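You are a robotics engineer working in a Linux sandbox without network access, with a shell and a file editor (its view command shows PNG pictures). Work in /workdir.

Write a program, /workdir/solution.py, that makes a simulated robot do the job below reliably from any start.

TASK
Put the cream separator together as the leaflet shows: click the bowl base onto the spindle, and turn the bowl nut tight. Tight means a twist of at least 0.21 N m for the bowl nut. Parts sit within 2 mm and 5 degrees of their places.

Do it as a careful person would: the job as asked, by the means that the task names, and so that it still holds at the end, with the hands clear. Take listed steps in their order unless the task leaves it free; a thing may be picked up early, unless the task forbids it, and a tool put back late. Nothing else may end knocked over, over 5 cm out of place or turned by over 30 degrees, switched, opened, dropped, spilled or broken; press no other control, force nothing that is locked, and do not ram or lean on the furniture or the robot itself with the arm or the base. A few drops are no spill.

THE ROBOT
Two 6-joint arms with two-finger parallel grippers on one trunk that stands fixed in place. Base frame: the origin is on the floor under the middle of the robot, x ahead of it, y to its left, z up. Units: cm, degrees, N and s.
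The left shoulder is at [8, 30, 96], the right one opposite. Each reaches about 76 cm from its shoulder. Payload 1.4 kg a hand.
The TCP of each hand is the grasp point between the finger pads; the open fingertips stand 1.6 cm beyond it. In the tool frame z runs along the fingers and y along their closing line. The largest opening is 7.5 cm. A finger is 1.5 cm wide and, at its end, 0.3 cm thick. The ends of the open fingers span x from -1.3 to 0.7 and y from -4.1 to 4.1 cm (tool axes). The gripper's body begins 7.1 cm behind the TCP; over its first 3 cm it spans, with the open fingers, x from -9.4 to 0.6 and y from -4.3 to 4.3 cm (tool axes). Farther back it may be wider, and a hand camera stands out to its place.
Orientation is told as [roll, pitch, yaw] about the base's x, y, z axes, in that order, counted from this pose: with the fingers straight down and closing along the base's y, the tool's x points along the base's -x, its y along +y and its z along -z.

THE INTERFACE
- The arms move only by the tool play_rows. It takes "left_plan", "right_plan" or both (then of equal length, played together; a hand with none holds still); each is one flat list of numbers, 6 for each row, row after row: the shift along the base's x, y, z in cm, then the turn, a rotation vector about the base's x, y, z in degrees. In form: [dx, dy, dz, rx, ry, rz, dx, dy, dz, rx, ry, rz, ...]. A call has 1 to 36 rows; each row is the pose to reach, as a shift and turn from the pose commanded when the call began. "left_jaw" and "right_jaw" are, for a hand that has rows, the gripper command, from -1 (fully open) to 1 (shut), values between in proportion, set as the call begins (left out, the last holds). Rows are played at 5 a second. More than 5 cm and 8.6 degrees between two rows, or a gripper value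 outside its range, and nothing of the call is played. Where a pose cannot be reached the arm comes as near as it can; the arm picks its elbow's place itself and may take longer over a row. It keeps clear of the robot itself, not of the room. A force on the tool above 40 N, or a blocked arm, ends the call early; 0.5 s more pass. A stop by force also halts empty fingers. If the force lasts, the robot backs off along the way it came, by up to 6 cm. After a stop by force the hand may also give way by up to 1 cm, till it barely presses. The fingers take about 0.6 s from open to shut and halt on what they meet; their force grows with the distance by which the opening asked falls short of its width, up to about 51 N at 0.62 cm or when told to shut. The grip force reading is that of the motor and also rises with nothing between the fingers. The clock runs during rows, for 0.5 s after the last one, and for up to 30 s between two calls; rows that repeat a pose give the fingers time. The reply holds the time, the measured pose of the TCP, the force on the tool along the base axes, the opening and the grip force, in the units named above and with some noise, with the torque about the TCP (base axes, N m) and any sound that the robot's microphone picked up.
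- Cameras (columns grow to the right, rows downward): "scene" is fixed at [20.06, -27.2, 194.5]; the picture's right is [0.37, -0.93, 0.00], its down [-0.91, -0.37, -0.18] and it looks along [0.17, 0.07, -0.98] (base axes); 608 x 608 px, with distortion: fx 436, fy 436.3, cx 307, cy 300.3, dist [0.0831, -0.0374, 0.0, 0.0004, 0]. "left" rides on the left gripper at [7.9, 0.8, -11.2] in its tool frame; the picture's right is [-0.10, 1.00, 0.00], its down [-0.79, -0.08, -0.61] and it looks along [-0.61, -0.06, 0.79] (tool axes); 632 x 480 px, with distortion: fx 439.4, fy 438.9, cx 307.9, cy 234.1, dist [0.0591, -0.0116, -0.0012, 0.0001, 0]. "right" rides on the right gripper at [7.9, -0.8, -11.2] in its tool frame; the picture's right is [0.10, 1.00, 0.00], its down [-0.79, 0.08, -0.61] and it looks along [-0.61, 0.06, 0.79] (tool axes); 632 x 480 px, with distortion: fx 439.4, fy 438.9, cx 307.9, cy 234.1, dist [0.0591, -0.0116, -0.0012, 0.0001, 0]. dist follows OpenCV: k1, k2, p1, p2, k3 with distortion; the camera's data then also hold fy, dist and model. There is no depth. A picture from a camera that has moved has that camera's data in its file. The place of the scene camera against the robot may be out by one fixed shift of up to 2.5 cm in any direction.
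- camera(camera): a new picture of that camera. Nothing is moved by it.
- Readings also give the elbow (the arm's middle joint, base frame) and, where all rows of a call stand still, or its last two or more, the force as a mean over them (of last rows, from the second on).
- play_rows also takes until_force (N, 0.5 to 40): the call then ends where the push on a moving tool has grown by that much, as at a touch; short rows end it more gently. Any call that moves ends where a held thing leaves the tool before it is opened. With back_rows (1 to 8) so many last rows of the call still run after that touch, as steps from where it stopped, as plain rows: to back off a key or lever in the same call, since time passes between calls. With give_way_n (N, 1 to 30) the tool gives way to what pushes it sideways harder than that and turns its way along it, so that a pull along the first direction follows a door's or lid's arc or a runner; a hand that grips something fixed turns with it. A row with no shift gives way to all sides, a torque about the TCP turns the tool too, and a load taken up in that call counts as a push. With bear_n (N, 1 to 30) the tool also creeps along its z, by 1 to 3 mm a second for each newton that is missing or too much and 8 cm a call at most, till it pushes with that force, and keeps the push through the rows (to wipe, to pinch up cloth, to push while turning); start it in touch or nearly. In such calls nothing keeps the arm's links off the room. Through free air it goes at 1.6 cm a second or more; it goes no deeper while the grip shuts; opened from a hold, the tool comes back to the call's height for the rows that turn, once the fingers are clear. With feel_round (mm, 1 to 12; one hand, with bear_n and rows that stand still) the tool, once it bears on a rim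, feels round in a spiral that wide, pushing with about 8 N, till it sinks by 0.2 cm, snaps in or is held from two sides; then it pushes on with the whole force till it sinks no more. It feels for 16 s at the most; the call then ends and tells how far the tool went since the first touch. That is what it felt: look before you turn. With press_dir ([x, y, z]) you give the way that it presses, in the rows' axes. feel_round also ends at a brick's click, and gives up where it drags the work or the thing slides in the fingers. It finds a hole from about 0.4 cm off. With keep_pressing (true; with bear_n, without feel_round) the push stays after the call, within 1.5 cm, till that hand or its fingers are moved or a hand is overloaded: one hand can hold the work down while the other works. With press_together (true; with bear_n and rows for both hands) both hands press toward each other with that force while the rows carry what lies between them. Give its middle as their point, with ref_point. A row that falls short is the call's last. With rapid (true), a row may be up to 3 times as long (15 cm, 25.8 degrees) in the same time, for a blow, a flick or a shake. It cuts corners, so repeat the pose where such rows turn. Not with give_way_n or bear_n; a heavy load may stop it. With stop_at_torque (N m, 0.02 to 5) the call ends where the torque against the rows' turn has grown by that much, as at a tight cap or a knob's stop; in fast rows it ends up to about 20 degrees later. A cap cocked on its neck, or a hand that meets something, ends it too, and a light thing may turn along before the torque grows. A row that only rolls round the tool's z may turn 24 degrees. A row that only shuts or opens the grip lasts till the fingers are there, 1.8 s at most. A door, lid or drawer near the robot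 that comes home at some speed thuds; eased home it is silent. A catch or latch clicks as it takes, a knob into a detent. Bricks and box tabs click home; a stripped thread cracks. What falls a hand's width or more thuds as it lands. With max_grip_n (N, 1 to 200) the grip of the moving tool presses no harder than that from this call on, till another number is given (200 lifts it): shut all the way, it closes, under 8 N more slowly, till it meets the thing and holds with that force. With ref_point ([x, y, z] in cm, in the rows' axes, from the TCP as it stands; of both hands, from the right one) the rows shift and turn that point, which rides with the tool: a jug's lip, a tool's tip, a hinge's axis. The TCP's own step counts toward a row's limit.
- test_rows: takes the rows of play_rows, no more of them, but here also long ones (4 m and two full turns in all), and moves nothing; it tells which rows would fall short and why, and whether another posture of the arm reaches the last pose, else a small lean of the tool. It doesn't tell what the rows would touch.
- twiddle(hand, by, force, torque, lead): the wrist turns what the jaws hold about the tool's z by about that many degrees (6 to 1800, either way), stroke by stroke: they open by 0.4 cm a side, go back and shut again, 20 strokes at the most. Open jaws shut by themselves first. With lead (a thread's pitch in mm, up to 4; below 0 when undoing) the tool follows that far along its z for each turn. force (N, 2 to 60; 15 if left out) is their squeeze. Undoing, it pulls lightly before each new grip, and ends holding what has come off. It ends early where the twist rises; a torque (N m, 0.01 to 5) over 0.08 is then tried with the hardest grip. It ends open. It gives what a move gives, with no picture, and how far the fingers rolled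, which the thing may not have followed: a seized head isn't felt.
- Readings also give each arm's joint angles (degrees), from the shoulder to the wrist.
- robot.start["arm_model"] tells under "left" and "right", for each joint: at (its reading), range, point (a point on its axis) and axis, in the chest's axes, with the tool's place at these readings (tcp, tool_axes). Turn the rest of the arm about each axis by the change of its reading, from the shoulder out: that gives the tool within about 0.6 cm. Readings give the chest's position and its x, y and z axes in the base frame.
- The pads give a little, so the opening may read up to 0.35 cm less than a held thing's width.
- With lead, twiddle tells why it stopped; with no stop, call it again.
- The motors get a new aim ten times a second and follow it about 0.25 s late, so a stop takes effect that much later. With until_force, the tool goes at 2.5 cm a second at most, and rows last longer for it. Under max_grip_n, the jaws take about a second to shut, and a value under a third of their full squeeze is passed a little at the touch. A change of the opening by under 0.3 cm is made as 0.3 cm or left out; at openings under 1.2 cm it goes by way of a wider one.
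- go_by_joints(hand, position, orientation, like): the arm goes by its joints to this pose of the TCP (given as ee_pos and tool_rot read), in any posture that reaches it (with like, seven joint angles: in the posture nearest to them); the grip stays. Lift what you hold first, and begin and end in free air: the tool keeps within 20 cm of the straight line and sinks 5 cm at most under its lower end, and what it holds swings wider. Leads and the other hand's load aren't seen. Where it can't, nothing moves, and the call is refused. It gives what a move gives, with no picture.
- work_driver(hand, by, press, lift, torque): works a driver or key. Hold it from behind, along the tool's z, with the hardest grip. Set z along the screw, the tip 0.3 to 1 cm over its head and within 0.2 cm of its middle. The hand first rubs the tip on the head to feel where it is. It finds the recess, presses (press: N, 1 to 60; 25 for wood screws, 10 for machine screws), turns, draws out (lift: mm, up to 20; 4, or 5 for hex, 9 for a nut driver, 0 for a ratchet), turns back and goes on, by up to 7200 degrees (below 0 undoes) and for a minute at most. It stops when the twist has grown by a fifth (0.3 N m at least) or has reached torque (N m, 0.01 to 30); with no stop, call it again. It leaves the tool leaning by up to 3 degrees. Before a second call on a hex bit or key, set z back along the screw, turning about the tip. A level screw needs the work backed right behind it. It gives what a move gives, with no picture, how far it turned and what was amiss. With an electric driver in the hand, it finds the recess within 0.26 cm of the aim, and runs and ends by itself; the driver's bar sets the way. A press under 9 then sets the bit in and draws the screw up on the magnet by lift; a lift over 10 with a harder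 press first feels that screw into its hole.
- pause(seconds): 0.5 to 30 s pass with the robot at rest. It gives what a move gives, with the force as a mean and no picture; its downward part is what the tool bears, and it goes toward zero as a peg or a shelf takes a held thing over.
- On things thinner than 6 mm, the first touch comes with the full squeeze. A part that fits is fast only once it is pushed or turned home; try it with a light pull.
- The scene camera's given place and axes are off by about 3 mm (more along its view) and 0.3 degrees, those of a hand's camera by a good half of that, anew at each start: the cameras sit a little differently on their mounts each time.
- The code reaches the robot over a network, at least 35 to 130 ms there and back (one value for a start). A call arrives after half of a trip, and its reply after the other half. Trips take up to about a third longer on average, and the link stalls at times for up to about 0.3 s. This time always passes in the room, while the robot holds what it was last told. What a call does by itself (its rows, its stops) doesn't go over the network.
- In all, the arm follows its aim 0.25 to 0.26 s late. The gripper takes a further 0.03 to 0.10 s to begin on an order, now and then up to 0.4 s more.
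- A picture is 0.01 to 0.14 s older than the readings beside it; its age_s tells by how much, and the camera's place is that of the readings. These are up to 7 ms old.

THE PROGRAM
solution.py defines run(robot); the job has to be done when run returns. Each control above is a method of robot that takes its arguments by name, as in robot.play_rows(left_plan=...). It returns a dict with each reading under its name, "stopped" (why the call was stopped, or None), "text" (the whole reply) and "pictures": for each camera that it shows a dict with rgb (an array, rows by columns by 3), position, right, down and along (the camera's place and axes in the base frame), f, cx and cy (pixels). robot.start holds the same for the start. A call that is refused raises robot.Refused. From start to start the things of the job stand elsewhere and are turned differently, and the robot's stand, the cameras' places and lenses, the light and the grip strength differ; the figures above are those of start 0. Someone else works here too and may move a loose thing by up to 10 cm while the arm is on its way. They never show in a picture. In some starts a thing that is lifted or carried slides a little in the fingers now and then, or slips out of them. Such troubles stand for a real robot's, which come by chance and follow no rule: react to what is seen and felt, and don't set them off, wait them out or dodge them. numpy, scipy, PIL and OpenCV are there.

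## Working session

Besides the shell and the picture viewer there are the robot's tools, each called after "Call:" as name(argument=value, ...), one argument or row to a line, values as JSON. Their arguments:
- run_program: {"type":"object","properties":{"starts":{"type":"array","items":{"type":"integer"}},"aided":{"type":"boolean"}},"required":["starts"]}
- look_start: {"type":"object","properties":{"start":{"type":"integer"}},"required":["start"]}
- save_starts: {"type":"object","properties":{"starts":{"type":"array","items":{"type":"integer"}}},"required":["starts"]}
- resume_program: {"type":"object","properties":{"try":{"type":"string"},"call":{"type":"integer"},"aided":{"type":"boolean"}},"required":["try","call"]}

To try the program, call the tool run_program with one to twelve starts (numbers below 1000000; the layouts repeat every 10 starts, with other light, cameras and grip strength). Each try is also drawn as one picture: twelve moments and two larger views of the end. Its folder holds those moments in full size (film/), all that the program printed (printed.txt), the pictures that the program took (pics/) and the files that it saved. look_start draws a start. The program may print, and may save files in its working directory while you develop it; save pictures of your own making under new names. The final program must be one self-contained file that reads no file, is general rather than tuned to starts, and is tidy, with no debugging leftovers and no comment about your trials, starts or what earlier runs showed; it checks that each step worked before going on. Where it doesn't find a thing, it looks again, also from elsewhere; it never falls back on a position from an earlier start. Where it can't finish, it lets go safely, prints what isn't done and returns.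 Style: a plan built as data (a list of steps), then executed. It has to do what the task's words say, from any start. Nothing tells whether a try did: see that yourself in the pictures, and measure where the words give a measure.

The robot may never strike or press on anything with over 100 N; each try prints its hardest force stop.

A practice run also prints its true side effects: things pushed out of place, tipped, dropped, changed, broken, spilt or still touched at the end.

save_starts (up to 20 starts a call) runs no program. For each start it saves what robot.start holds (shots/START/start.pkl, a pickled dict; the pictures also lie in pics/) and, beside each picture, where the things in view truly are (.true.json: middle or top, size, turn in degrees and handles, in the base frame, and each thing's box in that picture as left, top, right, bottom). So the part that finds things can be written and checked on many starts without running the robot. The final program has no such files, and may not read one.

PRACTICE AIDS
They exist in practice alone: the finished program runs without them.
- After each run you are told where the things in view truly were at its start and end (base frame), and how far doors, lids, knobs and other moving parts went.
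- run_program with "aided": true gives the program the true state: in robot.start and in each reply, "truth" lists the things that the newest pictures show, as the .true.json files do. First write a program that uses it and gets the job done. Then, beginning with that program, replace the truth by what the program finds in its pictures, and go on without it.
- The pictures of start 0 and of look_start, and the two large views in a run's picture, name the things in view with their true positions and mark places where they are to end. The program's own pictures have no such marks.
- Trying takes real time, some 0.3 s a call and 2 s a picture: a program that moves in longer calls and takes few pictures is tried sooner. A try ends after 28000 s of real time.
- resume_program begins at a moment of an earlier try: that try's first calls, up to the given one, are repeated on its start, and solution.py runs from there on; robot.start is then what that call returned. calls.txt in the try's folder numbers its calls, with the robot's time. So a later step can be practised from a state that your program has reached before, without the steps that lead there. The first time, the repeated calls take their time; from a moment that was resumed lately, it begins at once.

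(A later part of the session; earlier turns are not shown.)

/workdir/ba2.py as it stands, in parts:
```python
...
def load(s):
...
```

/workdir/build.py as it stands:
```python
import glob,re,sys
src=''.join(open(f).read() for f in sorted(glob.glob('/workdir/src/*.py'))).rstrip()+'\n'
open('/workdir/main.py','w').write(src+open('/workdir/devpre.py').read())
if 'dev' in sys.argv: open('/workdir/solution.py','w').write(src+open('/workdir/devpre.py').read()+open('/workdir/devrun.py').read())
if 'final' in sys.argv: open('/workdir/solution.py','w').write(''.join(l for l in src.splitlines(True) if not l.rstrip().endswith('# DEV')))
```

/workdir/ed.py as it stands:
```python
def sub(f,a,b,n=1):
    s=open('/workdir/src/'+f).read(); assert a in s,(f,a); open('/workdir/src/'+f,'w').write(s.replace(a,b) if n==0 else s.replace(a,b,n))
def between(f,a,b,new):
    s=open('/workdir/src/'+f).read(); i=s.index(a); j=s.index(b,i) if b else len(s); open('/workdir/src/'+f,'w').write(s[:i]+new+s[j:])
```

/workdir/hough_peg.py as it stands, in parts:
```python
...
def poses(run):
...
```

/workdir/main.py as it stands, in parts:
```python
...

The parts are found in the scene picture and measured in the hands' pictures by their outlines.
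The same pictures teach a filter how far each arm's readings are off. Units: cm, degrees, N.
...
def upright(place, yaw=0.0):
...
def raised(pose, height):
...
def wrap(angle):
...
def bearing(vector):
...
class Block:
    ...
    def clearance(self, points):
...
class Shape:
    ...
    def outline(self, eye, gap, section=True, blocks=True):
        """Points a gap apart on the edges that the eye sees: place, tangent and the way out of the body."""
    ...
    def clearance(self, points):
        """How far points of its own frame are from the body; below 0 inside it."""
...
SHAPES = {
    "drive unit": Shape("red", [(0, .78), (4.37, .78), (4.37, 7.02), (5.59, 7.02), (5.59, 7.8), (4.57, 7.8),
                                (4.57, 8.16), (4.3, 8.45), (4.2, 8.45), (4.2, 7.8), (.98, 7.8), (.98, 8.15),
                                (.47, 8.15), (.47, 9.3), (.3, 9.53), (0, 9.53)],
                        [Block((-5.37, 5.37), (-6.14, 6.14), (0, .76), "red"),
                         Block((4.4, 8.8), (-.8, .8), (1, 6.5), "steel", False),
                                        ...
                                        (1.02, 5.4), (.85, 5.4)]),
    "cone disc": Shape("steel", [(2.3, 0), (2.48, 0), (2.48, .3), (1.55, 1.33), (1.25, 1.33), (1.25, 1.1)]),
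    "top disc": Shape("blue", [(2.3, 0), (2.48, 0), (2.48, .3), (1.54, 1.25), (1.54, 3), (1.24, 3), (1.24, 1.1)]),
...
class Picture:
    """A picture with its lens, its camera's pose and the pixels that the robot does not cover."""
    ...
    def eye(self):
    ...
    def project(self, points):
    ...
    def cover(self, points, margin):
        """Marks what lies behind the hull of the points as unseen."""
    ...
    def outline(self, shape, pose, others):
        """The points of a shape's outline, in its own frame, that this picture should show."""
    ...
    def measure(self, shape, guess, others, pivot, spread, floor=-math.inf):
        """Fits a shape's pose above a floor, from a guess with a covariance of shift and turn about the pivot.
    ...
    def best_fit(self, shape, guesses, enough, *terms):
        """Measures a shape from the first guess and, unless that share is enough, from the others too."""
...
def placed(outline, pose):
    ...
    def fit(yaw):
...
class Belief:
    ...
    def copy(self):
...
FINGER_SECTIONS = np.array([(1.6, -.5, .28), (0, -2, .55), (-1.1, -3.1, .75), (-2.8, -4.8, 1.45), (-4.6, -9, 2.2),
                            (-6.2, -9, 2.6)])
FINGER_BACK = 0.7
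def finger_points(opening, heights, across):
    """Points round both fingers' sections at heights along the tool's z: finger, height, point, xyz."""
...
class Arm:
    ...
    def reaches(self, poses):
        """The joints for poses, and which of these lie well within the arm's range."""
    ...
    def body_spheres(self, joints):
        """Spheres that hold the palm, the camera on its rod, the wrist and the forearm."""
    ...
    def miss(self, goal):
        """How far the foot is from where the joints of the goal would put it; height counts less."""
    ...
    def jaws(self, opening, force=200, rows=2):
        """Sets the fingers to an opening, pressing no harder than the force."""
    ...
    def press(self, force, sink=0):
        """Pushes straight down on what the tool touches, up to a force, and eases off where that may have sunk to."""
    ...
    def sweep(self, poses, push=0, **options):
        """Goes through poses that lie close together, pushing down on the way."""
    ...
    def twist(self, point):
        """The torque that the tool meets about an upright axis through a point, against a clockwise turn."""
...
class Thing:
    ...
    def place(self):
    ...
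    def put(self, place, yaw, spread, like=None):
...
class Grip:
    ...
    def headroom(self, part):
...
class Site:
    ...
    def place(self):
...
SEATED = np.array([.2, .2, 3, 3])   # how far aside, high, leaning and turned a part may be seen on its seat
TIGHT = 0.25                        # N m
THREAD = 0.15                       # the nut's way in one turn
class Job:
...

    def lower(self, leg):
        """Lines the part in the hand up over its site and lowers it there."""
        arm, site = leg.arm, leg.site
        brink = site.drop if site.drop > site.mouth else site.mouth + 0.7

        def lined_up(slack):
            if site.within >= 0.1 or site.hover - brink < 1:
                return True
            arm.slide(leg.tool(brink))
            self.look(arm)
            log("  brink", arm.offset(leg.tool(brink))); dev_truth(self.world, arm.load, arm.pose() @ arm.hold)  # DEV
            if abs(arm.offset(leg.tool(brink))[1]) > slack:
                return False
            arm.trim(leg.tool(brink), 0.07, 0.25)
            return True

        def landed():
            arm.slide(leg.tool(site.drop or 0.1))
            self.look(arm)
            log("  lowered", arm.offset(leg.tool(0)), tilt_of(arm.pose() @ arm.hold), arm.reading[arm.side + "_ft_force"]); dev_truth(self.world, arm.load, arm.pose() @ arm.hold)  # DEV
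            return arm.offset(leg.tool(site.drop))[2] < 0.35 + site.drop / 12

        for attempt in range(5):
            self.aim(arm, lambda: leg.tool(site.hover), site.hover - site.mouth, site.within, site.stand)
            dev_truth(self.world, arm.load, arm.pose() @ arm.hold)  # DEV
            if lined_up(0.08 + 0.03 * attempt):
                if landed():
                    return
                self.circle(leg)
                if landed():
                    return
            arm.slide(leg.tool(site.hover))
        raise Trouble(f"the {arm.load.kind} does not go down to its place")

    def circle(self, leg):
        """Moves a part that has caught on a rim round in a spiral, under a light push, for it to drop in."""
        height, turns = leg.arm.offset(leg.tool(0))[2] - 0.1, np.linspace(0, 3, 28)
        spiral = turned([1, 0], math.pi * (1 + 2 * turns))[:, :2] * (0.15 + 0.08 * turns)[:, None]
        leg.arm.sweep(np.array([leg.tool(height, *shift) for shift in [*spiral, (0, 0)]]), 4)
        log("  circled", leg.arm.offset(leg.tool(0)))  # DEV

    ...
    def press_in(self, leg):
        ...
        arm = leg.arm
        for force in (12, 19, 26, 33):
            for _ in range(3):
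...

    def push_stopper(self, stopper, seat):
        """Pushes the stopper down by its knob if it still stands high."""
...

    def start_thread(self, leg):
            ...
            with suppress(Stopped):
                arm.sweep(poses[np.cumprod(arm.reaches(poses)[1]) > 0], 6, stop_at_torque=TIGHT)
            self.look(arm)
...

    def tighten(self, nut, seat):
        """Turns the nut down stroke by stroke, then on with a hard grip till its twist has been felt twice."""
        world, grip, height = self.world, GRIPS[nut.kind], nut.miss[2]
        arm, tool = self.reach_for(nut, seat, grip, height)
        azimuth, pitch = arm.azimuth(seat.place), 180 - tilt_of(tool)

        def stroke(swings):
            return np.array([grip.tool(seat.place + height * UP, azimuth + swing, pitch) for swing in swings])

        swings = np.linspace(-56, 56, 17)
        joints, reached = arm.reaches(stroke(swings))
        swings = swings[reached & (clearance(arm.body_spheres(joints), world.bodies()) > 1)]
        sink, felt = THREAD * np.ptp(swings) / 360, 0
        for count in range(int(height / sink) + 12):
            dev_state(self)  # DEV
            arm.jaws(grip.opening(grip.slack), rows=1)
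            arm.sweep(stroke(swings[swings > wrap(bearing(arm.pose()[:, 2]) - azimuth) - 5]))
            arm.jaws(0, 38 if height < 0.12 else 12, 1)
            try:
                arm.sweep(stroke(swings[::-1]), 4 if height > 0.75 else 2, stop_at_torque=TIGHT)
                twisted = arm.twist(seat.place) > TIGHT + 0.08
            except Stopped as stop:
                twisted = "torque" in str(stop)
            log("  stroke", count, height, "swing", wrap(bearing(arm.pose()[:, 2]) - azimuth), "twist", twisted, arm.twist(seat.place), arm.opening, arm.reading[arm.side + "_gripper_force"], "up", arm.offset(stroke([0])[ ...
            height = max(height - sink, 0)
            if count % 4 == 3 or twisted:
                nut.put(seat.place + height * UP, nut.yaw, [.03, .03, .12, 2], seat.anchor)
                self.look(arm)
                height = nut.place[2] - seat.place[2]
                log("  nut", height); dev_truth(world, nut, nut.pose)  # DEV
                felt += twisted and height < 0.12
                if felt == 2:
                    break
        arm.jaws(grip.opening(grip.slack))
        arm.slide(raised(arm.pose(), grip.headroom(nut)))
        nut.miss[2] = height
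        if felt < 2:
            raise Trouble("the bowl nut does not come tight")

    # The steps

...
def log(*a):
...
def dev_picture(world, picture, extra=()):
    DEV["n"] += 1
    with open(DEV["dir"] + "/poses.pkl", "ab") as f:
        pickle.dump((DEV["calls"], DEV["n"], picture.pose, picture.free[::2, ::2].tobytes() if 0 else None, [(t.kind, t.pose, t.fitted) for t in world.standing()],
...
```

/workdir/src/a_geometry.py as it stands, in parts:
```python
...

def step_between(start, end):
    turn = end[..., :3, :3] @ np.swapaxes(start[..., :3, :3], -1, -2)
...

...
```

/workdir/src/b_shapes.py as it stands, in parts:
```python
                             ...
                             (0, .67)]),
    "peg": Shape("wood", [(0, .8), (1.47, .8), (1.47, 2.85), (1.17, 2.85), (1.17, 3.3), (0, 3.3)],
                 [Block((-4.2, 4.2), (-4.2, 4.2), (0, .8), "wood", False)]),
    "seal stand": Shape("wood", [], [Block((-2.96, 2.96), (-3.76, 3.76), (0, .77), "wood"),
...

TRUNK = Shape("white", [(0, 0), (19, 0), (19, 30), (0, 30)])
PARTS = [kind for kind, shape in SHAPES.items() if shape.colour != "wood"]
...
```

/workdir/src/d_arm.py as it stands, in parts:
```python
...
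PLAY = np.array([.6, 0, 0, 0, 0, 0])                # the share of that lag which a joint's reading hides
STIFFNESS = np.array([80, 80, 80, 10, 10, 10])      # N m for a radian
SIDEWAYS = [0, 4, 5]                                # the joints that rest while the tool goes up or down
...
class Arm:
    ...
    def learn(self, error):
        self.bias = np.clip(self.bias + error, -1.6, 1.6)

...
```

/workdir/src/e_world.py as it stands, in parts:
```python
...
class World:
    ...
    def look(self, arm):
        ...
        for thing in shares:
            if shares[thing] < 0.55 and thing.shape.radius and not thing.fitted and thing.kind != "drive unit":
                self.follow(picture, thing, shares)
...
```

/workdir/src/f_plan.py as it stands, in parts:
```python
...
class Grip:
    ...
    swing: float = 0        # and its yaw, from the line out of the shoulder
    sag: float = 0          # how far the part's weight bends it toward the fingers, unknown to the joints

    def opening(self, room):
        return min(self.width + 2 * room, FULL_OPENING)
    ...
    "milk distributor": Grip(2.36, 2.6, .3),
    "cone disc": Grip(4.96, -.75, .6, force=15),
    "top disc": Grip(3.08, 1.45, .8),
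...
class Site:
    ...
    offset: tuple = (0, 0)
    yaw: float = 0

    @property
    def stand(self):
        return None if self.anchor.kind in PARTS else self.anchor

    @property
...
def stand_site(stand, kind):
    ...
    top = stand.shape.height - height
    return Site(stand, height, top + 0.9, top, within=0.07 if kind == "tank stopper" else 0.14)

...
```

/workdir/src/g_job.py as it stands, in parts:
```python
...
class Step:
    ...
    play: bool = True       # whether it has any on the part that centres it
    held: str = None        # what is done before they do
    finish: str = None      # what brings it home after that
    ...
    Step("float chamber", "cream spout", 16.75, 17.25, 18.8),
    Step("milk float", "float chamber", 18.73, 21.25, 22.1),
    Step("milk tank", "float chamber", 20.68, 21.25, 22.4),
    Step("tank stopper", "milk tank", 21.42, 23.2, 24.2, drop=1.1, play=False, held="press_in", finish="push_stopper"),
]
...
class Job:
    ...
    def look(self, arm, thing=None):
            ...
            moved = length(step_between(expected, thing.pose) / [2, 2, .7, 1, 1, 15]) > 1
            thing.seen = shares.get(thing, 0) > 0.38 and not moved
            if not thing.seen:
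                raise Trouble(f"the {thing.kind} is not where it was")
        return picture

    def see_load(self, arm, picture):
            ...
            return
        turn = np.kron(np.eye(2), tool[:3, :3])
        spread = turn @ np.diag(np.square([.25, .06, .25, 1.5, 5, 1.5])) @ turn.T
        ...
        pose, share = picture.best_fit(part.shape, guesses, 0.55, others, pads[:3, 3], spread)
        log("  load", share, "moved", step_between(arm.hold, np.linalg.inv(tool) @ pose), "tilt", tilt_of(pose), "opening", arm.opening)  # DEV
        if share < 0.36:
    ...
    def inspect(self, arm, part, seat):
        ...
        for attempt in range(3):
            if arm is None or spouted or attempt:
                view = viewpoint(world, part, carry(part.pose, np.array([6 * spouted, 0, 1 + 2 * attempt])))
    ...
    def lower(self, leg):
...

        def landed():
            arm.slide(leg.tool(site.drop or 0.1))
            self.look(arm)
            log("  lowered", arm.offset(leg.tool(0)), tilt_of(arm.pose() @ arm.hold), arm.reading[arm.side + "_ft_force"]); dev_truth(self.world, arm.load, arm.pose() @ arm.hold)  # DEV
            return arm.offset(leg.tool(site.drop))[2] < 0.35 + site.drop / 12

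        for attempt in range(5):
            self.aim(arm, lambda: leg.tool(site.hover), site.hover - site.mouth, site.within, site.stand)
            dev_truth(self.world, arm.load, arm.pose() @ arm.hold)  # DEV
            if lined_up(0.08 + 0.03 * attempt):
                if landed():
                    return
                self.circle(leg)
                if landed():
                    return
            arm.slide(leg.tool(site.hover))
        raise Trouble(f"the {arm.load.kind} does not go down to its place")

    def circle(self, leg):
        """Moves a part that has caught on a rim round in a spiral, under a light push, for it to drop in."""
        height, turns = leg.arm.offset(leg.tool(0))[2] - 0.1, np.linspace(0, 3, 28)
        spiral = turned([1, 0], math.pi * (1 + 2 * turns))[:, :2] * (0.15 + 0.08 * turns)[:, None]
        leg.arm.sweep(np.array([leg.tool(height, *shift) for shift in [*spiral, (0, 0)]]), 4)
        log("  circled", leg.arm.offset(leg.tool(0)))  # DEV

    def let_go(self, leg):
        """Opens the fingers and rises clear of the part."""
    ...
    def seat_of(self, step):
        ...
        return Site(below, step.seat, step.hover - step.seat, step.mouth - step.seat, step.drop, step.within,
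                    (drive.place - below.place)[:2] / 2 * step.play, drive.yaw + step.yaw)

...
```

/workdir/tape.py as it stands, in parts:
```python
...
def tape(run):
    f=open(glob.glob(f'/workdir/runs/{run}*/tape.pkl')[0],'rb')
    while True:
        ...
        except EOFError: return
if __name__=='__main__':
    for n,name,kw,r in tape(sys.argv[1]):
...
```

```bash
cd /workdir; cat > e1.py <<'E'
from ed import *
# geometry
sub('a_geometry.py','''def step_between(start, end):''','''def swayed(pose, pivot, steps):
    """The pose after shifts and turns about a pivot."""
    joint = frame(np.eye(3), pivot)
    return nudged(joint, np.array(steps, float)) @ np.linalg.inv(joint) @ pose


def step_between(start, end):''')
# shapes
sub('b_shapes.py','''[(0, .8), (1.47, .8), (1.47, 2.85), (1.17, 2.85), (1.17, 3.3), (0, 3.3)],
                 [Block((-4.2, 4.2), (-4.2, 4.2), (0, .8), "wood", False)]),''','''[(0, 1.01), (1.49, 1.01), (1.49, 3.03), (1.14, 3.03), (1.14, 3.4), (0, 3.4)],
                 [Block((-4.2, 4.2), (-4.2, 4.2), (0, .9), "wood", False)]),''')
sub('b_shapes.py','(19, 0), (19, 30)','(16.5, 0), (16.5, 30)')
# arm
sub('d_arm.py','''STIFFNESS =''','''MOST_BIAS = np.array([1.6, 1.6, 1.6, 5, 4, 4])      # the most that a joint is aimed off to make up for its sag
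STIFFNESS =''')
sub('d_arm.py','np.clip(self.bias + error, -1.6, 1.6)','np.clip(self.bias + error, -MOST_BIAS, MOST_BIAS)')
# world
sub('e_world.py','thing.kind != "drive unit":','thing.kind not in ("drive unit", "peg"):')
# plan
sub('f_plan.py','''unknown to the joints
''','''unknown to the joints
    wobble: float = 1.5     # how far it may lean sideways between the pads
''')
sub('f_plan.py','Grip(4.96, -.75, .6, force=15)','Grip(4.96, -.75, .6, force=15, wobble=7)')
sub('f_plan.py','''    return Site(stand, height, top + 0.9, top, within=0.07 if kind == "tank stopper" else 0.14)''','''    return Site(stand, height, top + 1.9, top, within=0.07 if kind == "tank stopper" else 0.09)''')
sub('f_plan.py','''    yaw: float = 0

    @property
    def stand''','''    yaw: float = 0
    hidden: bool = False        # whether the part goes out of sight on its way down
    unguided: bool = False      # whether nothing centres it there

    @property
    def stand''')
# job
sub('g_job.py','''    held: str = None ''','''    hidden: bool = False    # whether it goes out of sight on its way down
    unguided: bool = False  # whether it has to be centred by eye
    held: str = None ''')
sub('g_job.py','18.73, 21.25, 22.1)','18.73, 21.25, 22.1, unguided=True)')
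sub('g_job.py','''drop=1.1, play=False, held="press_in", finish="push_stopper"),''','''drop=1.1, play=False, hidden=True, held="press_in",
         finish="push_stopper"),''')
sub('g_job.py','''step.play, drive.yaw + step.yaw)''','''step.play, drive.yaw + step.yaw, step.hidden, step.unguided)''')
sub('g_job.py','''            thing.seen = shares.get(thing, 0) > 0.38 and not moved
            if not thing.seen:
                raise Trouble(f"the {thing.kind} is not where it was")
        return picture
''','''            thing.seen = not moved and (shares.get(thing, 0) > 0.38 or self.lies_askew(picture, thing))
            if not thing.seen:
                raise Trouble(f"the {thing.kind} is not where it was")
        return picture

    def lies_askew(self, picture, part):
        """Whether a part shows tipped on its stand."""
        if not part.stand:
            return False
        pivot, leans = part.place + UP, turned((14, 0), np.linspace(0, 2 * math.pi, 8, False))
        guesses = swayed(part.pose, pivot, np.c_[0 * leans, leans])
        pose, share = picture.best_fit(part.shape, guesses, 0.7, self.world.bodies(part), pivot, SITTING)
        log("  askew", share, step_between(part.pose, pose))  # DEV
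        return share > 0.55
''')
between('g_job.py','''        turn = np.kron(''','''        log("  load"''','''        grip, turn = GRIPS[part.kind], np.kron(np.eye(2), tool[:3, :3])
        spread = turn @ np.diag(np.square([.25, .06, .25, grip.wobble, 5, grip.wobble])) @ turn.T
        pads, across = carry(tool, np.array([0.1, 0, grip.depth])), tool[:3, 1]
        slides = [[0, 0, -down, *across * tilt] for down in (0, 0.8) for tilt in (0, -12, 12, -26, 26)]
        slides += [[0, 0, 0, *np.cross(across, UP) * grip.wobble * lean] for lean in (-1.6, 1.6)]
        guesses = swayed(tool @ arm.hold, pads, slides)
        pose, share = picture.best_fit(part.shape, guesses, 0.52 + grip.wobble / 40, others, pads, spread)
''')
sub('g_job.py','if arm is None or spouted or attempt:','if arm is None or spouted or seat.hidden or attempt:')
between('g_job.py','''        def landed():''','''    def circle(''','''        def landed():
            arm.slide(leg.tool(site.drop or 0.05))
            if not site.hidden:
                self.look(arm)
            log("  lowered", arm.offset(leg.tool(0)), tilt_of(arm.pose() @ arm.hold), arm.reading[arm.side + "_ft_force"]); dev_truth(self.world, arm.load, arm.pose() @ arm.hold)  # DEV
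            return arm.offset(leg.tool(site.drop))[2] < (0.33 if site.stand else 0.43)

        def centred(slack):
            for _ in range(3):
                if not site.unguided or abs(arm.offset(leg.tool(0))[0]) < slack:
                    break
                arm.trim(leg.tool(0.05), 0.07, 0.3)
                self.look(arm)
                log("  centred", arm.offset(leg.tool(0))); dev_truth(self.world, arm.load, arm.pose() @ arm.hold)  # DEV
            return not site.unguided or length(arm.offset(leg.tool(0))[:2]) < slack + 0.02

        for attempt in range(5):
            self.aim(arm, lambda: leg.tool(site.hover), site.hover - site.mouth, site.within, site.stand)
            dev_truth(self.world, arm.load, arm.pose() @ arm.hold)  # DEV
            if lined_up(0.08 + 0.03 * attempt) and (landed() or not site.stand and self.circle(leg) and landed()):
                if centred(0.09 + 0.025 * attempt):
                    return
            arm.slide(leg.tool(site.hover))
        raise Trouble(f"the {arm.load.kind} does not go down to its place")

''')
E
python3 e1.py; grep -n "def circle" -A8 src/g_job.py
```

```text
296:    def circle(self, leg):
297-        """Moves a part that has caught on a rim round in a spiral, under a light push, for it to drop in."""
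298-        height, turns = leg.arm.offset(leg.tool(0))[2] - 0.1, np.linspace(0, 3, 28)
299-        spiral = turned([1, 0], math.pi * (1 + 2 * turns))[:, :2] * (0.15 + 0.08 * turns)[:, None]
300-        leg.arm.sweep(np.array([leg.tool(height, *shift) for shift in [*spiral, (0, 0)]]), 4)
301-        log("  circled", leg.arm.offset(leg.tool(0)))  # DEV
302-
303-    def let_go(self, leg):
304-        """Opens the fingers and rises clear of the part."""
```

```bash
cd /workdir; cat > e2.py <<'E'
from ed import *
between('g_job.py','''    def lower(self, leg):''','''    def circle(''','''    def lower(self, leg):
        """Lines the part in the hand up over its site and lowers it there."""
        arm, site = leg.arm, leg.site
        for attempt in range(5):
            slack = 0.08 + 0.03 * attempt
            self.aim(arm, lambda: leg.tool(site.hover), site.hover - site.mouth, site.within, site.stand)
            dev_truth(self.world, arm.load, arm.pose() @ arm.hold)  # DEV
            if self.lines_up(leg, slack) and self.lands(leg) and (not site.unguided or self.centres(leg, slack)):
                return
            arm.slide(leg.tool(site.hover))
        raise Trouble(f"the {arm.load.kind} does not go down to its place")

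    def lines_up(self, leg, slack):
        """Stops just above a close fit, if that is some way down. Returns whether the part is in line there."""
        arm, site = leg.arm, leg.site
        brink = site.drop if site.drop > site.mouth else site.mouth + 0.7
        if site.within >= 0.1 or site.hover - brink < 1:
            return True
        arm.slide(leg.tool(brink))
        self.look(arm)
        log("  brink", arm.offset(leg.tool(brink))); dev_truth(self.world, arm.load, arm.pose() @ arm.hold)  # DEV
        if abs(arm.offset(leg.tool(brink))[1]) > slack:
            return False
        arm.trim(leg.tool(brink), 0.07, 0.25)
        return True

    def lands(self, leg):
        """Goes the rest of the way down. Returns whether the part got there."""
        arm, site = leg.arm, leg.site
        for attempt in range(1 if site.stand else 2):
            if attempt:
                self.circle(leg)
            arm.slide(leg.tool(site.drop or 0.05))
            if not site.hidden:
                self.look(arm)
            log("  lowered", arm.offset(leg.tool(0)), tilt_of(arm.pose() @ arm.hold), arm.reading[arm.side + "_ft_force"]); dev_truth(self.world, arm.load, arm.pose() @ arm.hold)  # DEV
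            if arm.offset(leg.tool(site.drop))[2] < (0.33 if site.stand else 0.43):
                return True
        return False

    def centres(self, leg, slack):
        """Moves a part that has landed to the middle of its site. Returns whether it is there."""
        arm = leg.arm
        for _ in range(3):
            if abs(arm.offset(leg.tool(0))[0]) < slack:
                break
            arm.trim(leg.tool(0.05), 0.07, 0.3)
            self.look(arm)
            log("  centred", arm.offset(leg.tool(0))); dev_truth(self.world, arm.load, arm.pose() @ arm.hold)  # DEV
        return length(arm.offset(leg.tool(0))[:2]) < slack + 0.03

''')
between('g_job.py','''        for force in (12, 19, 26, 33):''','''    def push_stopper(''','''        for force in (12, 19, 25, 30):
            for _ in range(3):
                height = arm.offset(leg.tool(0))[2]
                arm.slide(leg.tool(height))
                arm.press(force, np.clip(height, 0, 0.3))
                log("  press", force, arm.offset(leg.tool(0)), tilt_of(arm.pose() @ arm.hold), arm.reading[arm.side + "_ft_force"])  # DEV
                if not 0.1 < arm.offset(leg.tool(0))[2] < height - 0.15:
                    break
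            if force >= 25 and arm.offset(leg.tool(0))[2] < 0.15:
                return

''')
sub('g_job.py','TIGHT = 0.25                        # N m','TIGHT = 0.32                        # N m as read: the twist asked for and the joints\' friction')
sub('g_job.py','6, stop_at_torque=TIGHT)','6, stop_at_torque=0.25)')
between('g_job.py','''    def tighten(self''','''    # The steps''','''    def tighten(self, nut, seat):
        """Turns the nut down with a light grip, then bit by bit with a hard one till its twist has been felt twice."""
        world, grip, height = self.world, GRIPS[nut.kind], nut.miss[2]
        arm, tool = self.reach_for(nut, seat, grip, height)
        azimuth, pitch = arm.azimuth(seat.place), 180 - tilt_of(tool)

        def stroke(swings):
            return np.array([grip.tool(seat.place + height * UP, azimuth + swing, pitch) for swing in swings])

        def meets_twist(swings):
            try:
                arm.sweep(stroke(swings), 4 if height > 0.75 else 2, stop_at_torque=TIGHT)
            except Stopped as stop:
                return "torque" in str(stop)
            log("   twist", swings[-1], arm.twist(seat.place), arm.opening, arm.reading[arm.side + "_gripper_force"], "off", arm.offset(stroke(swings[-1:])[0]))  # DEV
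            return arm.twist(seat.place) > TIGHT

        swings = np.linspace(-56, 56, 17)
        joints, reached = arm.reaches(stroke(swings))
        swings = swings[reached & (clearance(arm.body_spheres(joints), world.bodies()) > 1)]
        sink, felt = THREAD * np.ptp(swings) / 360, 0
        for count in range(int(height / sink) + 12):
            dev_state(self)  # DEV
            down = height < 0.04
            arm.jaws(grip.opening(grip.slack), rows=1)
            arm.sweep(stroke(swings[swings > wrap(bearing(arm.pose()[:, 2]) - azimuth) - 5]))
            arm.jaws(0, 48 if down else 12, 1)
            for piece in np.array_split(swings[::-1], len(swings) // 2 if down else 1):
                felt += felt < 2 and meets_twist(piece) and down
            log("  stroke", count, height, "felt", felt)  # DEV
            height = max(height - sink, 0)
            if count % 4 == 3 or felt == 2:
                nut.put(seat.place + height * UP, nut.yaw, [.03, .03, .12, 2], seat.anchor)
                self.look(arm)
                height = nut.place[2] - seat.place[2]
                log("  nut", height); dev_truth(world, nut, nut.pose)  # DEV
                felt *= height < 0.12
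                if felt == 2:
                    break
        arm.jaws(grip.opening(grip.slack))
        arm.slide(raised(arm.pose(), grip.headroom(nut)))
        nut.miss[2] = height
        if felt < 2:
            raise Trouble("the bowl nut does not come tight")

''')
E
python3 e2.py; python3 build.py
cat > t_load.py <<'E'
import sys,glob,pickle,re,main
from main import *
from tape import tape
main.log=lambda *a:None
def pics(run):
    d=glob.glob(f'runs/{run}*')[0]; P=[]; f=open(d+'/poses.pkl','rb')
    while True:
        try: P.append(pickle.load(f))
        except EOFError: break
    P={p[0]:p for p in P}
    st=sorted(glob.glob(d+'/state/*.pkl'))[0]; job=DevUnpickler(open(st,'rb')).load()['job']
    for n,name,kw,r in tape(run):
        if name=='camera' and n in P and kw['camera']!='scene':
            _,num,pose,_,things,arms=P[n]; arm=[a for a in job.world.arms if a.side==kw['camera']][0]
            _,tool,opening,load,hold=[a for a in arms if a[0]==arm.side][0]
            pic=Picture(r['pictures'][arm.side]); pic.pose=arm.mount
            for finger in carry(arm.fingers, finger_points(opening, FINGER_SECTIONS[:, 0], 2)):
                for pair in zip(finger, finger[1:]): pic.cover(np.vstack(pair), 3)
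            pic.cover(carry(arm.fingers, np.array([[FINGER_BACK, y, z] for y in (-7, 7) for z in (-6.0, -9.5)])), 4)
            pic.pose=pose
            yield num,pic,things,tool,opening,load,hold,job
class O: pass
def draw(pic,shape,pose,label):
    im=cv2.resize(np.ascontiguousarray(pic.rgb[...,::-1]),None,fx=2,fy=2,interpolation=cv2.INTER_CUBIC)
    for x,y in pic.project(placed(pic.outline(shape,pose,[]),pose)[:,0])*2+.5: cv2.circle(im,(int(x*8),int(y*8)),8,(255,0,255),-1,cv2.LINE_AA,3)
    c=np.clip(pic.project(carry(pose,UP*.5))*2,[200,150],[1060,810]).astype(int); im=im[c[1]-150:c[1]+150,c[0]-200:c[0]+200].copy()
    cv2.putText(im,label,(3,16),0,.55,(0,255,255),1); return cv2.resize(im,None,fx=.7,fy=.7,interpolation=cv2.INTER_AREA)
def sheet(ims,cols=5):
    ims+= [ims[0]*0]*(-len(ims)%cols); cv2.imwrite('v/t.jpg',np.vstack([np.hstack(ims[i:i+cols]) for i in range(0,len(ims),cols)]))
if __name__=='__main__':
  ims=[]
  for run in sys.argv[1:]:
    last=None; out=[]
    for num,pic,things,tool,opening,load,hold,job in pics(run):
        if load!='cone disc': last=None; continue
        a=O(); a.load=O(); a.load.kind=load; a.load.shape=SHAPES[load]; a.pose=lambda:tool; a.hold=hold if last is None else last; a.opening=opening
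        j=O(); j.world=O(); j.world.bodies=lambda *x:[(SHAPES[k],p) for k,p,_ in things]
        rec=[]; main.log=lambda *x:rec.append(x); h0=a.hold
        try: Job.see_load(j,a,pic)
        except Trouble: pass
        last=a.hold
        if rec:
            s=rec[0][1]; mv=rec[0][3]; R=(tool@last)[:3,2]; roll=np.degrees(np.arcsin(R@tool[:3,1]))
            out.append('%d:%.0f/r%.0f%s'%(num,s*100,roll,'/J%.0f'%mv[4] if abs(mv[4])>4 else ''))
            if s<.66 or abs(mv[4])>8 or abs(roll)>6: ims.append(draw(pic,SHAPES[load],tool@last,run[-2:]+' '+out[-1]))
    print(run,' '.join(out))
  sheet(ims[:25])
E
time python3 t_load.py 025_start72 025_start75 025_start73
```

```text
025_start72 40:68/r-0 41:81/r-1 42:88/r-0 46:60/r0/J11 47:74/r1 48:75/r1 49:89/r2/J-6 53:55/r-1 54:66/r-8 55:70/r-7 56:83/r-6 57:87/r-7/J11 60:74/r0/J12 61:74/r1 62:79/r0 66:73/r0 67:74/r-0 68:88/r-0 72:71/r-1 73:73/r-1 74:83/r-0 77:85/r-0 78:74/r-0 79:73/r-0 80:84/r0 83:58/r-0/J21 84:52/r0/J-12 85:55/r1
025_start75 40:85/r-2 41:77/r-2 42:83/r-2 43:90/r-2 47:89/r1 48:84/r1 49:90/r1 53:76/r-3 54:82/r-3 55:86/r-3 56:91/r-3 59:81/r-5 60:86/r-5 61:97/r-5 65:80/r-12 66:87/r-12 67:94/r-12 68:85/r-13 72:83/r-1 73:81/r-1 74:93/r-1 77:83/r-1 78:95/r-1 79:94/r-0 80:85/r-0/J4
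025_start73 41:66/r2/J12 42:73/r2 43:78/r1 44:78/r1 48:71/r0 49:80/r0 50:89/r0 54:76/r-0 55:79/r-1 56:81/r-1 57:90/r-1 61:81/r-0 62:80/r-1 63:80/r-1 64:81/r-1 67:94/r2 68:96/r1 69:95/r2 72:83/r-0 73:86/r-1 74:79/r-1 75:78/r-1 76:85/r-1/J15 77:91/r-1 78:92/r-2
real	0m22.514s
user	0m21.575s
sys	0m1.104s
```

View /workdir/v/t.jpg

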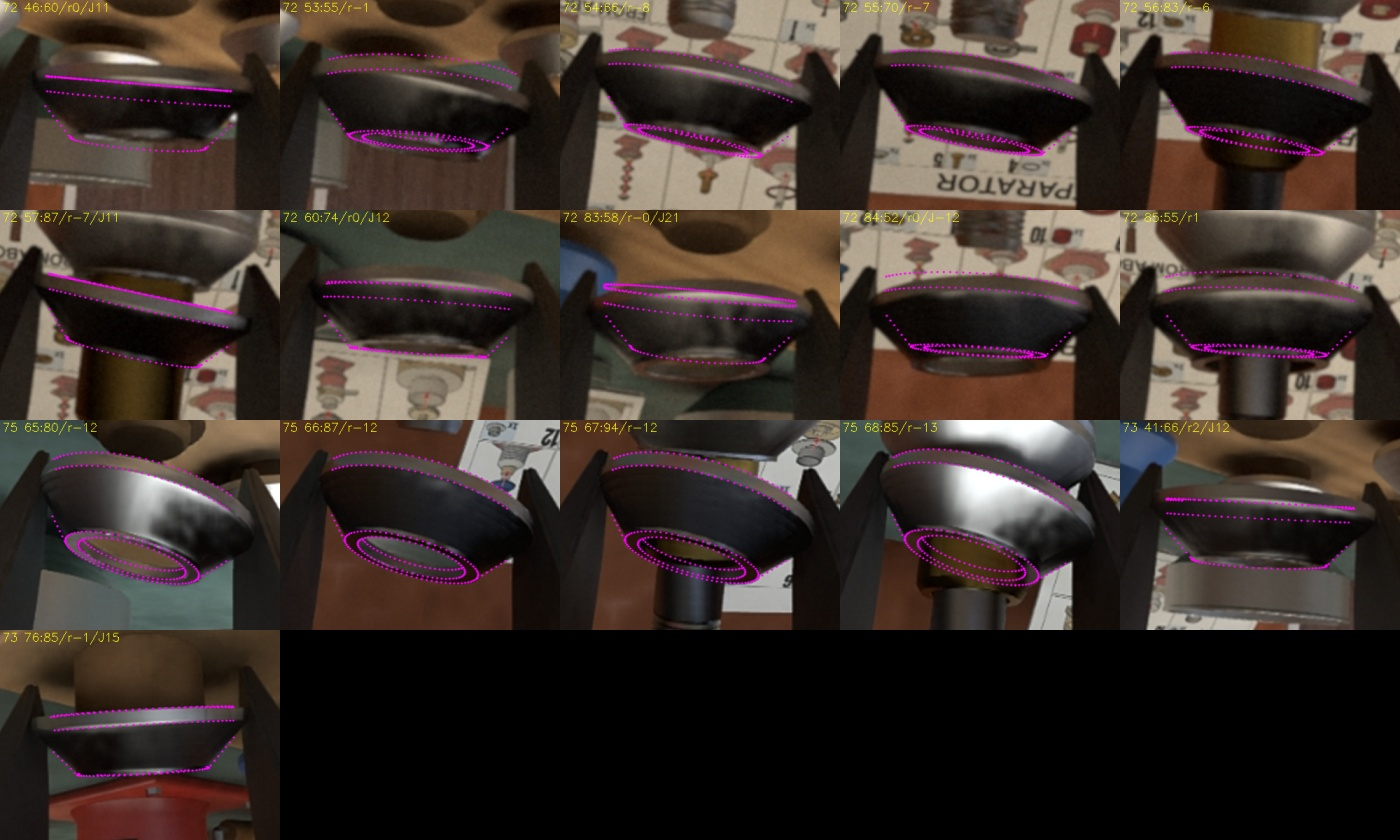

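```bash
cd /workdir; python3 - <<'E'
from ed import *
sub('g_job.py','for down in (0, 0.8) for tilt in (0, -12, 12, -26, 26)]','for down in (0, -0.3, 0.3, 0.8) for tilt in (0, -12, 12, -26, 26)]')
E
python3 build.py; time python3 t_load.py 025_start72 025_start73 025_start74 025_start76 025_start77
```

```text
025_start72 40:72/r-0 41:80/r-0 42:86/r-0 46:62/r3/J12 47:78/r2/J-8 48:77/r1 49:90/r2 53:55/r-1 54:79/r-6 55:71/r-6 56:83/r-6 57:89/r-7/J11 60:74/r0/J12 61:74/r1 62:80/r1/J-8 66:73/r0 67:74/r-0 68:88/r-0 72:71/r-1 73:73/r-1 74:83/r-0 77:85/r-0 78:74/r-0 79:73/r-0 80:84/r0 83:71/r4 84:76/r4 85:82/r4
025_start73 41:81/r1 42:81/r0 43:86/r0 44:85/r1 48:71/r0 49:80/r0 50:89/r0 54:76/r-0 55:79/r-1 56:81/r-1 57:90/r-1 61:81/r-0 62:80/r-1 63:80/r-1 64:81/r-1 67:94/r2 68:96/r1 69:95/r2 72:83/r-0 73:86/r-1 74:79/r-1 75:78/r-1 76:85/r-1/J15 77:91/r-1 78:92/r-2
025_start74 40:71/r0 41:80/r-0 42:85/r0 46:62/r-1/J12 47:78/r1 48:79/r1 49:70/r1 50:92/r1/J6 54:68/r-1/J4 55:79/r-2 56:84/r-1 59:61/r2/J12 60:75/r1 61:80/r2 64:66/r-3 65:77/r-3 66:82/r-3 69:79/r-2 70:78/r-2 71:81/r-2 75:82/r-0 76:76/r0 77:78/r0 79:72/r-0 80:74/r-1 81:83/r-0
025_start76 37:84/r-3 38:87/r-3 39:92/r-3 43:84/r0 44:89/r0 45:92/r0 49:81/r-1 50:79/r-2 51:84/r-2 52:91/r-2 56:84/r3 57:83/r3 58:82/r3 59:97/r3 63:88/r-0 64:92/r-0 65:89/r-0 69:84/r-0 70:80/r-0 71:84/r-0 72:76/r-0 75:74/r-3 76:86/r-4 77:90/r-4 81:85/r-0 82:88/r-0 83:87/r-0 86:78/r0 87:80/r0 88:89/r0 91:88/r0/J10 92:83/r1 93:97/r1/J5 94:85/r1/J10
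025_start77 41:70/r-3 42:78/r-4 43:95/r-3/J7 44:95/r-3 47:78/r0/J5 48:87/r0 49:91/r1 53:78/r-1 54:76/r-1 55:81/r-1 56:89/r-1 60:81/r1 61:81/r2 62:82/r2 63:88/r2 67:83/r-0 68:79/r-0 69:87/r-0 70:84/r-0 72:75/r-1 73:79/r-1 74:89/r-1 78:87/r-0 79:84/r-0 80:87/r-0 82:78/r2 83:80/r2 84:86/r2 87:82/r-1 88:85/r-1 89:83/r-1 90:86/r-1 92:75/r-1 93:81/r-1 94:86/r-1
real	0m51.673s
user	0m50.258s
sys	0m1.616s
```

View /workdir/v/t.jpg

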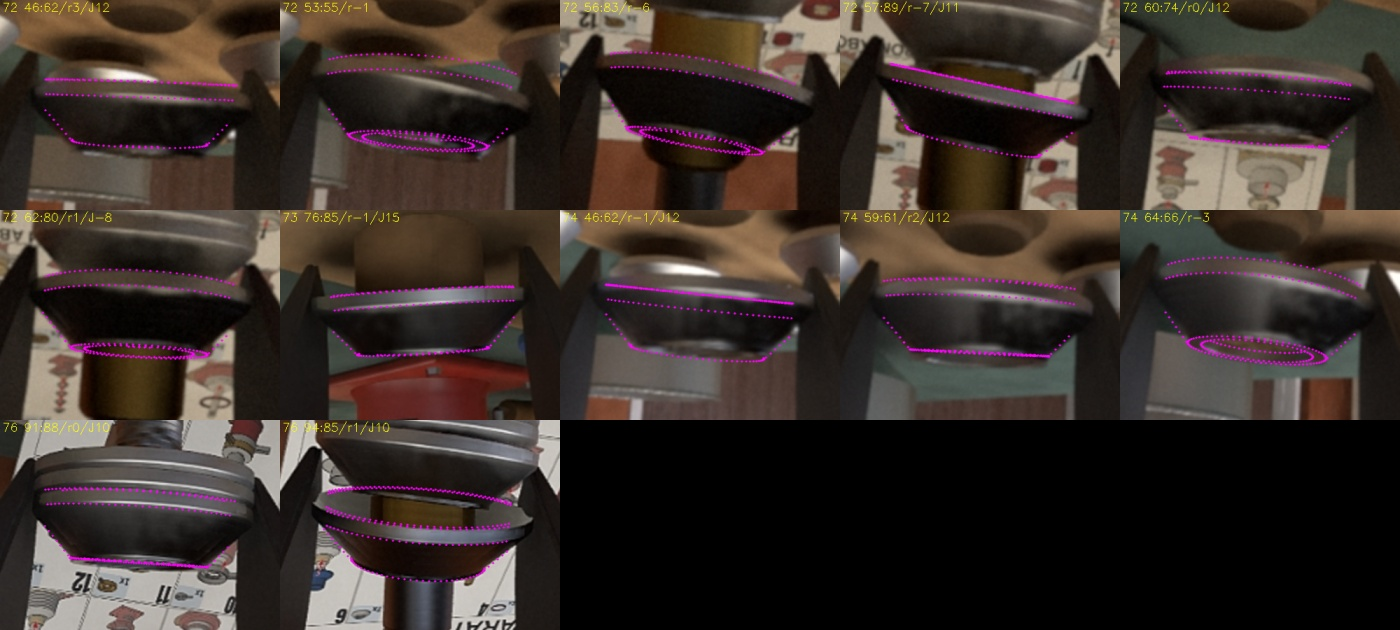

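```bash
cd /workdir; cat > t_load2.py <<'E'
from t_load import *
import t_load
def bf(self, shape, guesses, enough, *terms):
    fits = [self.measure(shape, guesses[0], *terms)]
    if fits[0][1] < enough:
        fits += [self.measure(shape, guess, *terms) for guess in guesses[1:]]
        def cells(p):
            o=placed(self.outline(shape,p,terms[0]),p); return len(np.unique(np.round(self.project(o[:,0])/4),axis=0))/len(o)
        F=sorted(fits,key=lambda f:-f[1]); seen=[]; s=''
        for f in [fits[0]]+F:
            t=tilt_of(np.linalg.inv(guesses[0])@f[0])
            if all(abs(t-x)>3 for x in seen) or f is F[0]: seen.append(t); s+=' | %.2f t%.0f c%.2f'%(f[1],t,cells(f[0]))
        print('  ',NUM[0],s[:100])
    return max(fits, key=lambda fit: fit[1] + 0.04 * (fit is fits[0]))
Picture.best_fit=bf; NUM=[0]
for run in sys.argv[1:]:
    print(run); last=None
    for num,pic,things,tool,opening,load,hold,job in pics(run):
        NUM[0]=num
        if load!='cone disc': last=None; continue
        a=O(); a.load=O(); a.load.kind=load; a.load.shape=SHAPES[load]; a.pose=lambda:tool; a.hold=hold if last is None else last; a.opening=opening
        j=O(); j.world=O(); j.world.bodies=lambda *x:[(SHAPES[k],p) for k,p,_ in things]
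        try: Job.see_load(j,a,pic)
        except Trouble: pass
        last=a.hold
E
python3 t_load2.py 025_start72 025_start73 025_start74 025_start75 025_start76
```

```text
025_start72
   40  | 0.68 t0 c0.67 | 0.72 t0 c0.66 | 0.62 t10 c0.55 | 0.56 t28 c0.70 | 0.46 t13 c0.62 | 0.39 t21 c0.81
   46  | 0.55 t1 c0.61 | 0.62 t12 c0.62 | 0.50 t7 c0.61 | 0.39 t24 c0.63 | 0.36 t27 c0.82
   47  | 0.59 t0 c0.68 | 0.78 t8 c0.57 | 0.62 t11 c0.63 | 0.46 t24 c0.76 | 0.31 t27 c0.79
   53  | 0.55 t1 c0.63 | 0.58 t3 c0.62 | 0.58 t7 c0.62 | 0.53 t13 c0.42 | 0.37 t23 c0.64 | 0.31 t26 c0.69
   54  | 0.61 t4 c0.61 | 0.79 t5 c0.62 | 0.58 t10 c0.58 | 0.50 t25 c0.66 | 0.49 t22 c0.63
   57  | 0.44 t2 c0.68 | 0.89 t11 c0.52 | 0.66 t19 c0.68 | 0.51 t23 c0.69 | 0.49 t6 c0.71 | 0.41 t27 c0.68
   60  | 0.52 t2 c0.69 | 0.74 t12 c0.55 | 0.56 t20 c0.57 | 0.39 t25 c0.80 | 0.38 t7 c0.69 | 0.34 t16 c0.80
   62  | 0.64 t3 c0.58 | 0.80 t8 c0.73 | 0.57 t21 c0.75 | 0.57 t18 c0.74 | 0.45 t26 c0.80 | 0.31 t12 c0.71
   83  | 0.51 t2 c0.72 | 0.71 t4 c0.65 | 0.58 t21 c0.56 | 0.57 t12 c0.45 | 0.40 t9 c0.74 | 0.34 t27 c0.80 
025_start73
   41  | 0.60 t3 c0.61 | 0.81 t3 c0.59 | 0.66 t12 c0.62 | 0.48 t25 c0.68 | 0.34 t7 c0.73
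   76  | 0.62 t5 c0.63 | 0.85 t15 c0.61 | 0.59 t10 c0.50 | 0.54 t24 c0.67 | 0.39 t28 c0.67 | 0.26 t1 c0.77
025_start74
   46  | 0.44 t0 c0.61 | 0.62 t12 c0.43 | 0.52 t8 c0.57 | 0.50 t25 c0.69
   50  | 0.64 t0 c0.52 | 0.92 t6 c0.66 | 0.47 t13 c0.77 | 0.44 t29 c0.79 | 0.41 t25 c0.79 | 0.41 t10 c0.77
   54  | 0.68 t4 c0.64 | 0.68 t4 c0.64 | 0.65 t12 c0.44 | 0.57 t1 c0.70 | 0.47 t26 c0.66 | 0.45 t15 c0.60 
   59  | 0.52 t1 c0.69 | 0.61 t12 c0.46 | 0.56 t21 c0.58 | 0.42 t7 c0.69 | 0.31 t25 c0.80
   64  | 0.66 t3 c0.68 | 0.67 t3 c0.68 | 0.57 t12 c0.44 | 0.44 t8 c0.71 | 0.43 t27 c0.63 | 0.37 t22 c0.59
025_start75
   65  | 0.42 t6 c0.77 | 0.80 t12 c0.74 | 0.46 t24 c0.42 | 0.32 t28 c0.76
025_start76
   56  | 0.69 t2 c0.68 | 0.84 t3 c0.69 | 0.55 t9 c0.70 | 0.53 t13 c0.45 | 0.48 t26 c0.60 | 0.42 t22 c0.56
   75  | 0.56 t4 c0.73 | 0.74 t4 c0.67 | 0.62 t12 c0.46 | 0.51 t27 c0.65 | 0.44 t24 c0.60
   91  | 0.56 t1 c0.73 | 0.88 t10 c0.45 | 0.69 t15 c0.65 | 0.59 t26 c0.61 | 0.43 t19 c0.57
   94  | 0.52 t1 c0.59 | 0.85 t10 c0.72 | 0.49 t16 c0.79 | 0.42 t24 c0.74 | 0.40 t28 c0.75
```

```bash
cd /workdir; cat > t_askew.py <<'E'
from t_load import *
for num,pic,things,tool,opening,load,hold,job in pics('025_start73'):
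    if num in (79,80,81,82,99):
        T=[(k,p) for k,p,_ in things]
        part=O(); part.stand=1; part.shape=SHAPES['cone disc']; part.place=np.array([41.42,3.55,76.1]); part.pose=upright(part.place)
        j=O(); j.world=O(); j.world.bodies=lambda *x:[(SHAPES[k],p) for k,p in T if not(k=='cone disc' and length(p[:2,3]-part.place[:2])<2)]
        main.log=print
        print(num,Job.lies_askew(j,pic,part))
E
python3 t_askew.py; (OMP_NUM_THREADS=1 python3 mock.py 20 21 32 23 24 > m1.txt 2>&1 &) ; OMP_NUM_THREADS=1 timeout 560 python3 mock.py 25 26 27 28 29 > m2.txt 2>&1; cat m1.txt m2.txt
```

```text
  askew 0.8309859154929577 [-0.09  0.12  0.16 11.52  8.26 -0.28]
79 True
  askew 0.7830188679245284 [-0.03  0.09  0.23 12.22  5.69  0.7 ]
80 True
  askew 0.7655502392344498 [-0.02  0.12  0.2  12.4   5.62  0.69]
81 True
  askew 0.7475728155339806 [-0.04  0.13  0.2  12.32  5.47  0.67]
82 True
  askew 0.7011070110701108 [ 0.07  0.13  0.12 12.4   6.31  0.77]
99 True
20 cpu 83 sim 1119 calls 501
21 cpu 106 sim 1329 calls 563
32 cpu 108 sim 1318 calls 561
23 cpu 90 sim 1288 calls 550
24 cpu 77 sim 1266 calls 540
25 cpu 101 sim 1269 calls 548
26 cpu 90 sim 1338 calls 573
27 cpu 124 sim 1404 calls 597
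28 cpu 108 sim 1369 calls 578
29 cpu 102 sim 1427 calls 608
```

```bash
cd /workdir; grep -c TROUBLE v/m*/log.txt; grep -h TROUBLE v/m2*/log.txt v/m32/log.txt | cut -c1-150 | head; cat > cfg.py <<'E'
STEPS=range(20)
E
python3 build.py dev; python3 -c "import ast;ast.parse(open('solution.py').read())"
```

```text
v/m20/log.txt:0
v/m21/log.txt:0
v/m23/log.txt:0
v/m24/log.txt:0
v/m25/log.txt:0
v/m26/log.txt:0
v/m27/log.txt:0
v/m28/log.txt:0
v/m29/log.txt:0
v/m32/log.txt:0
```

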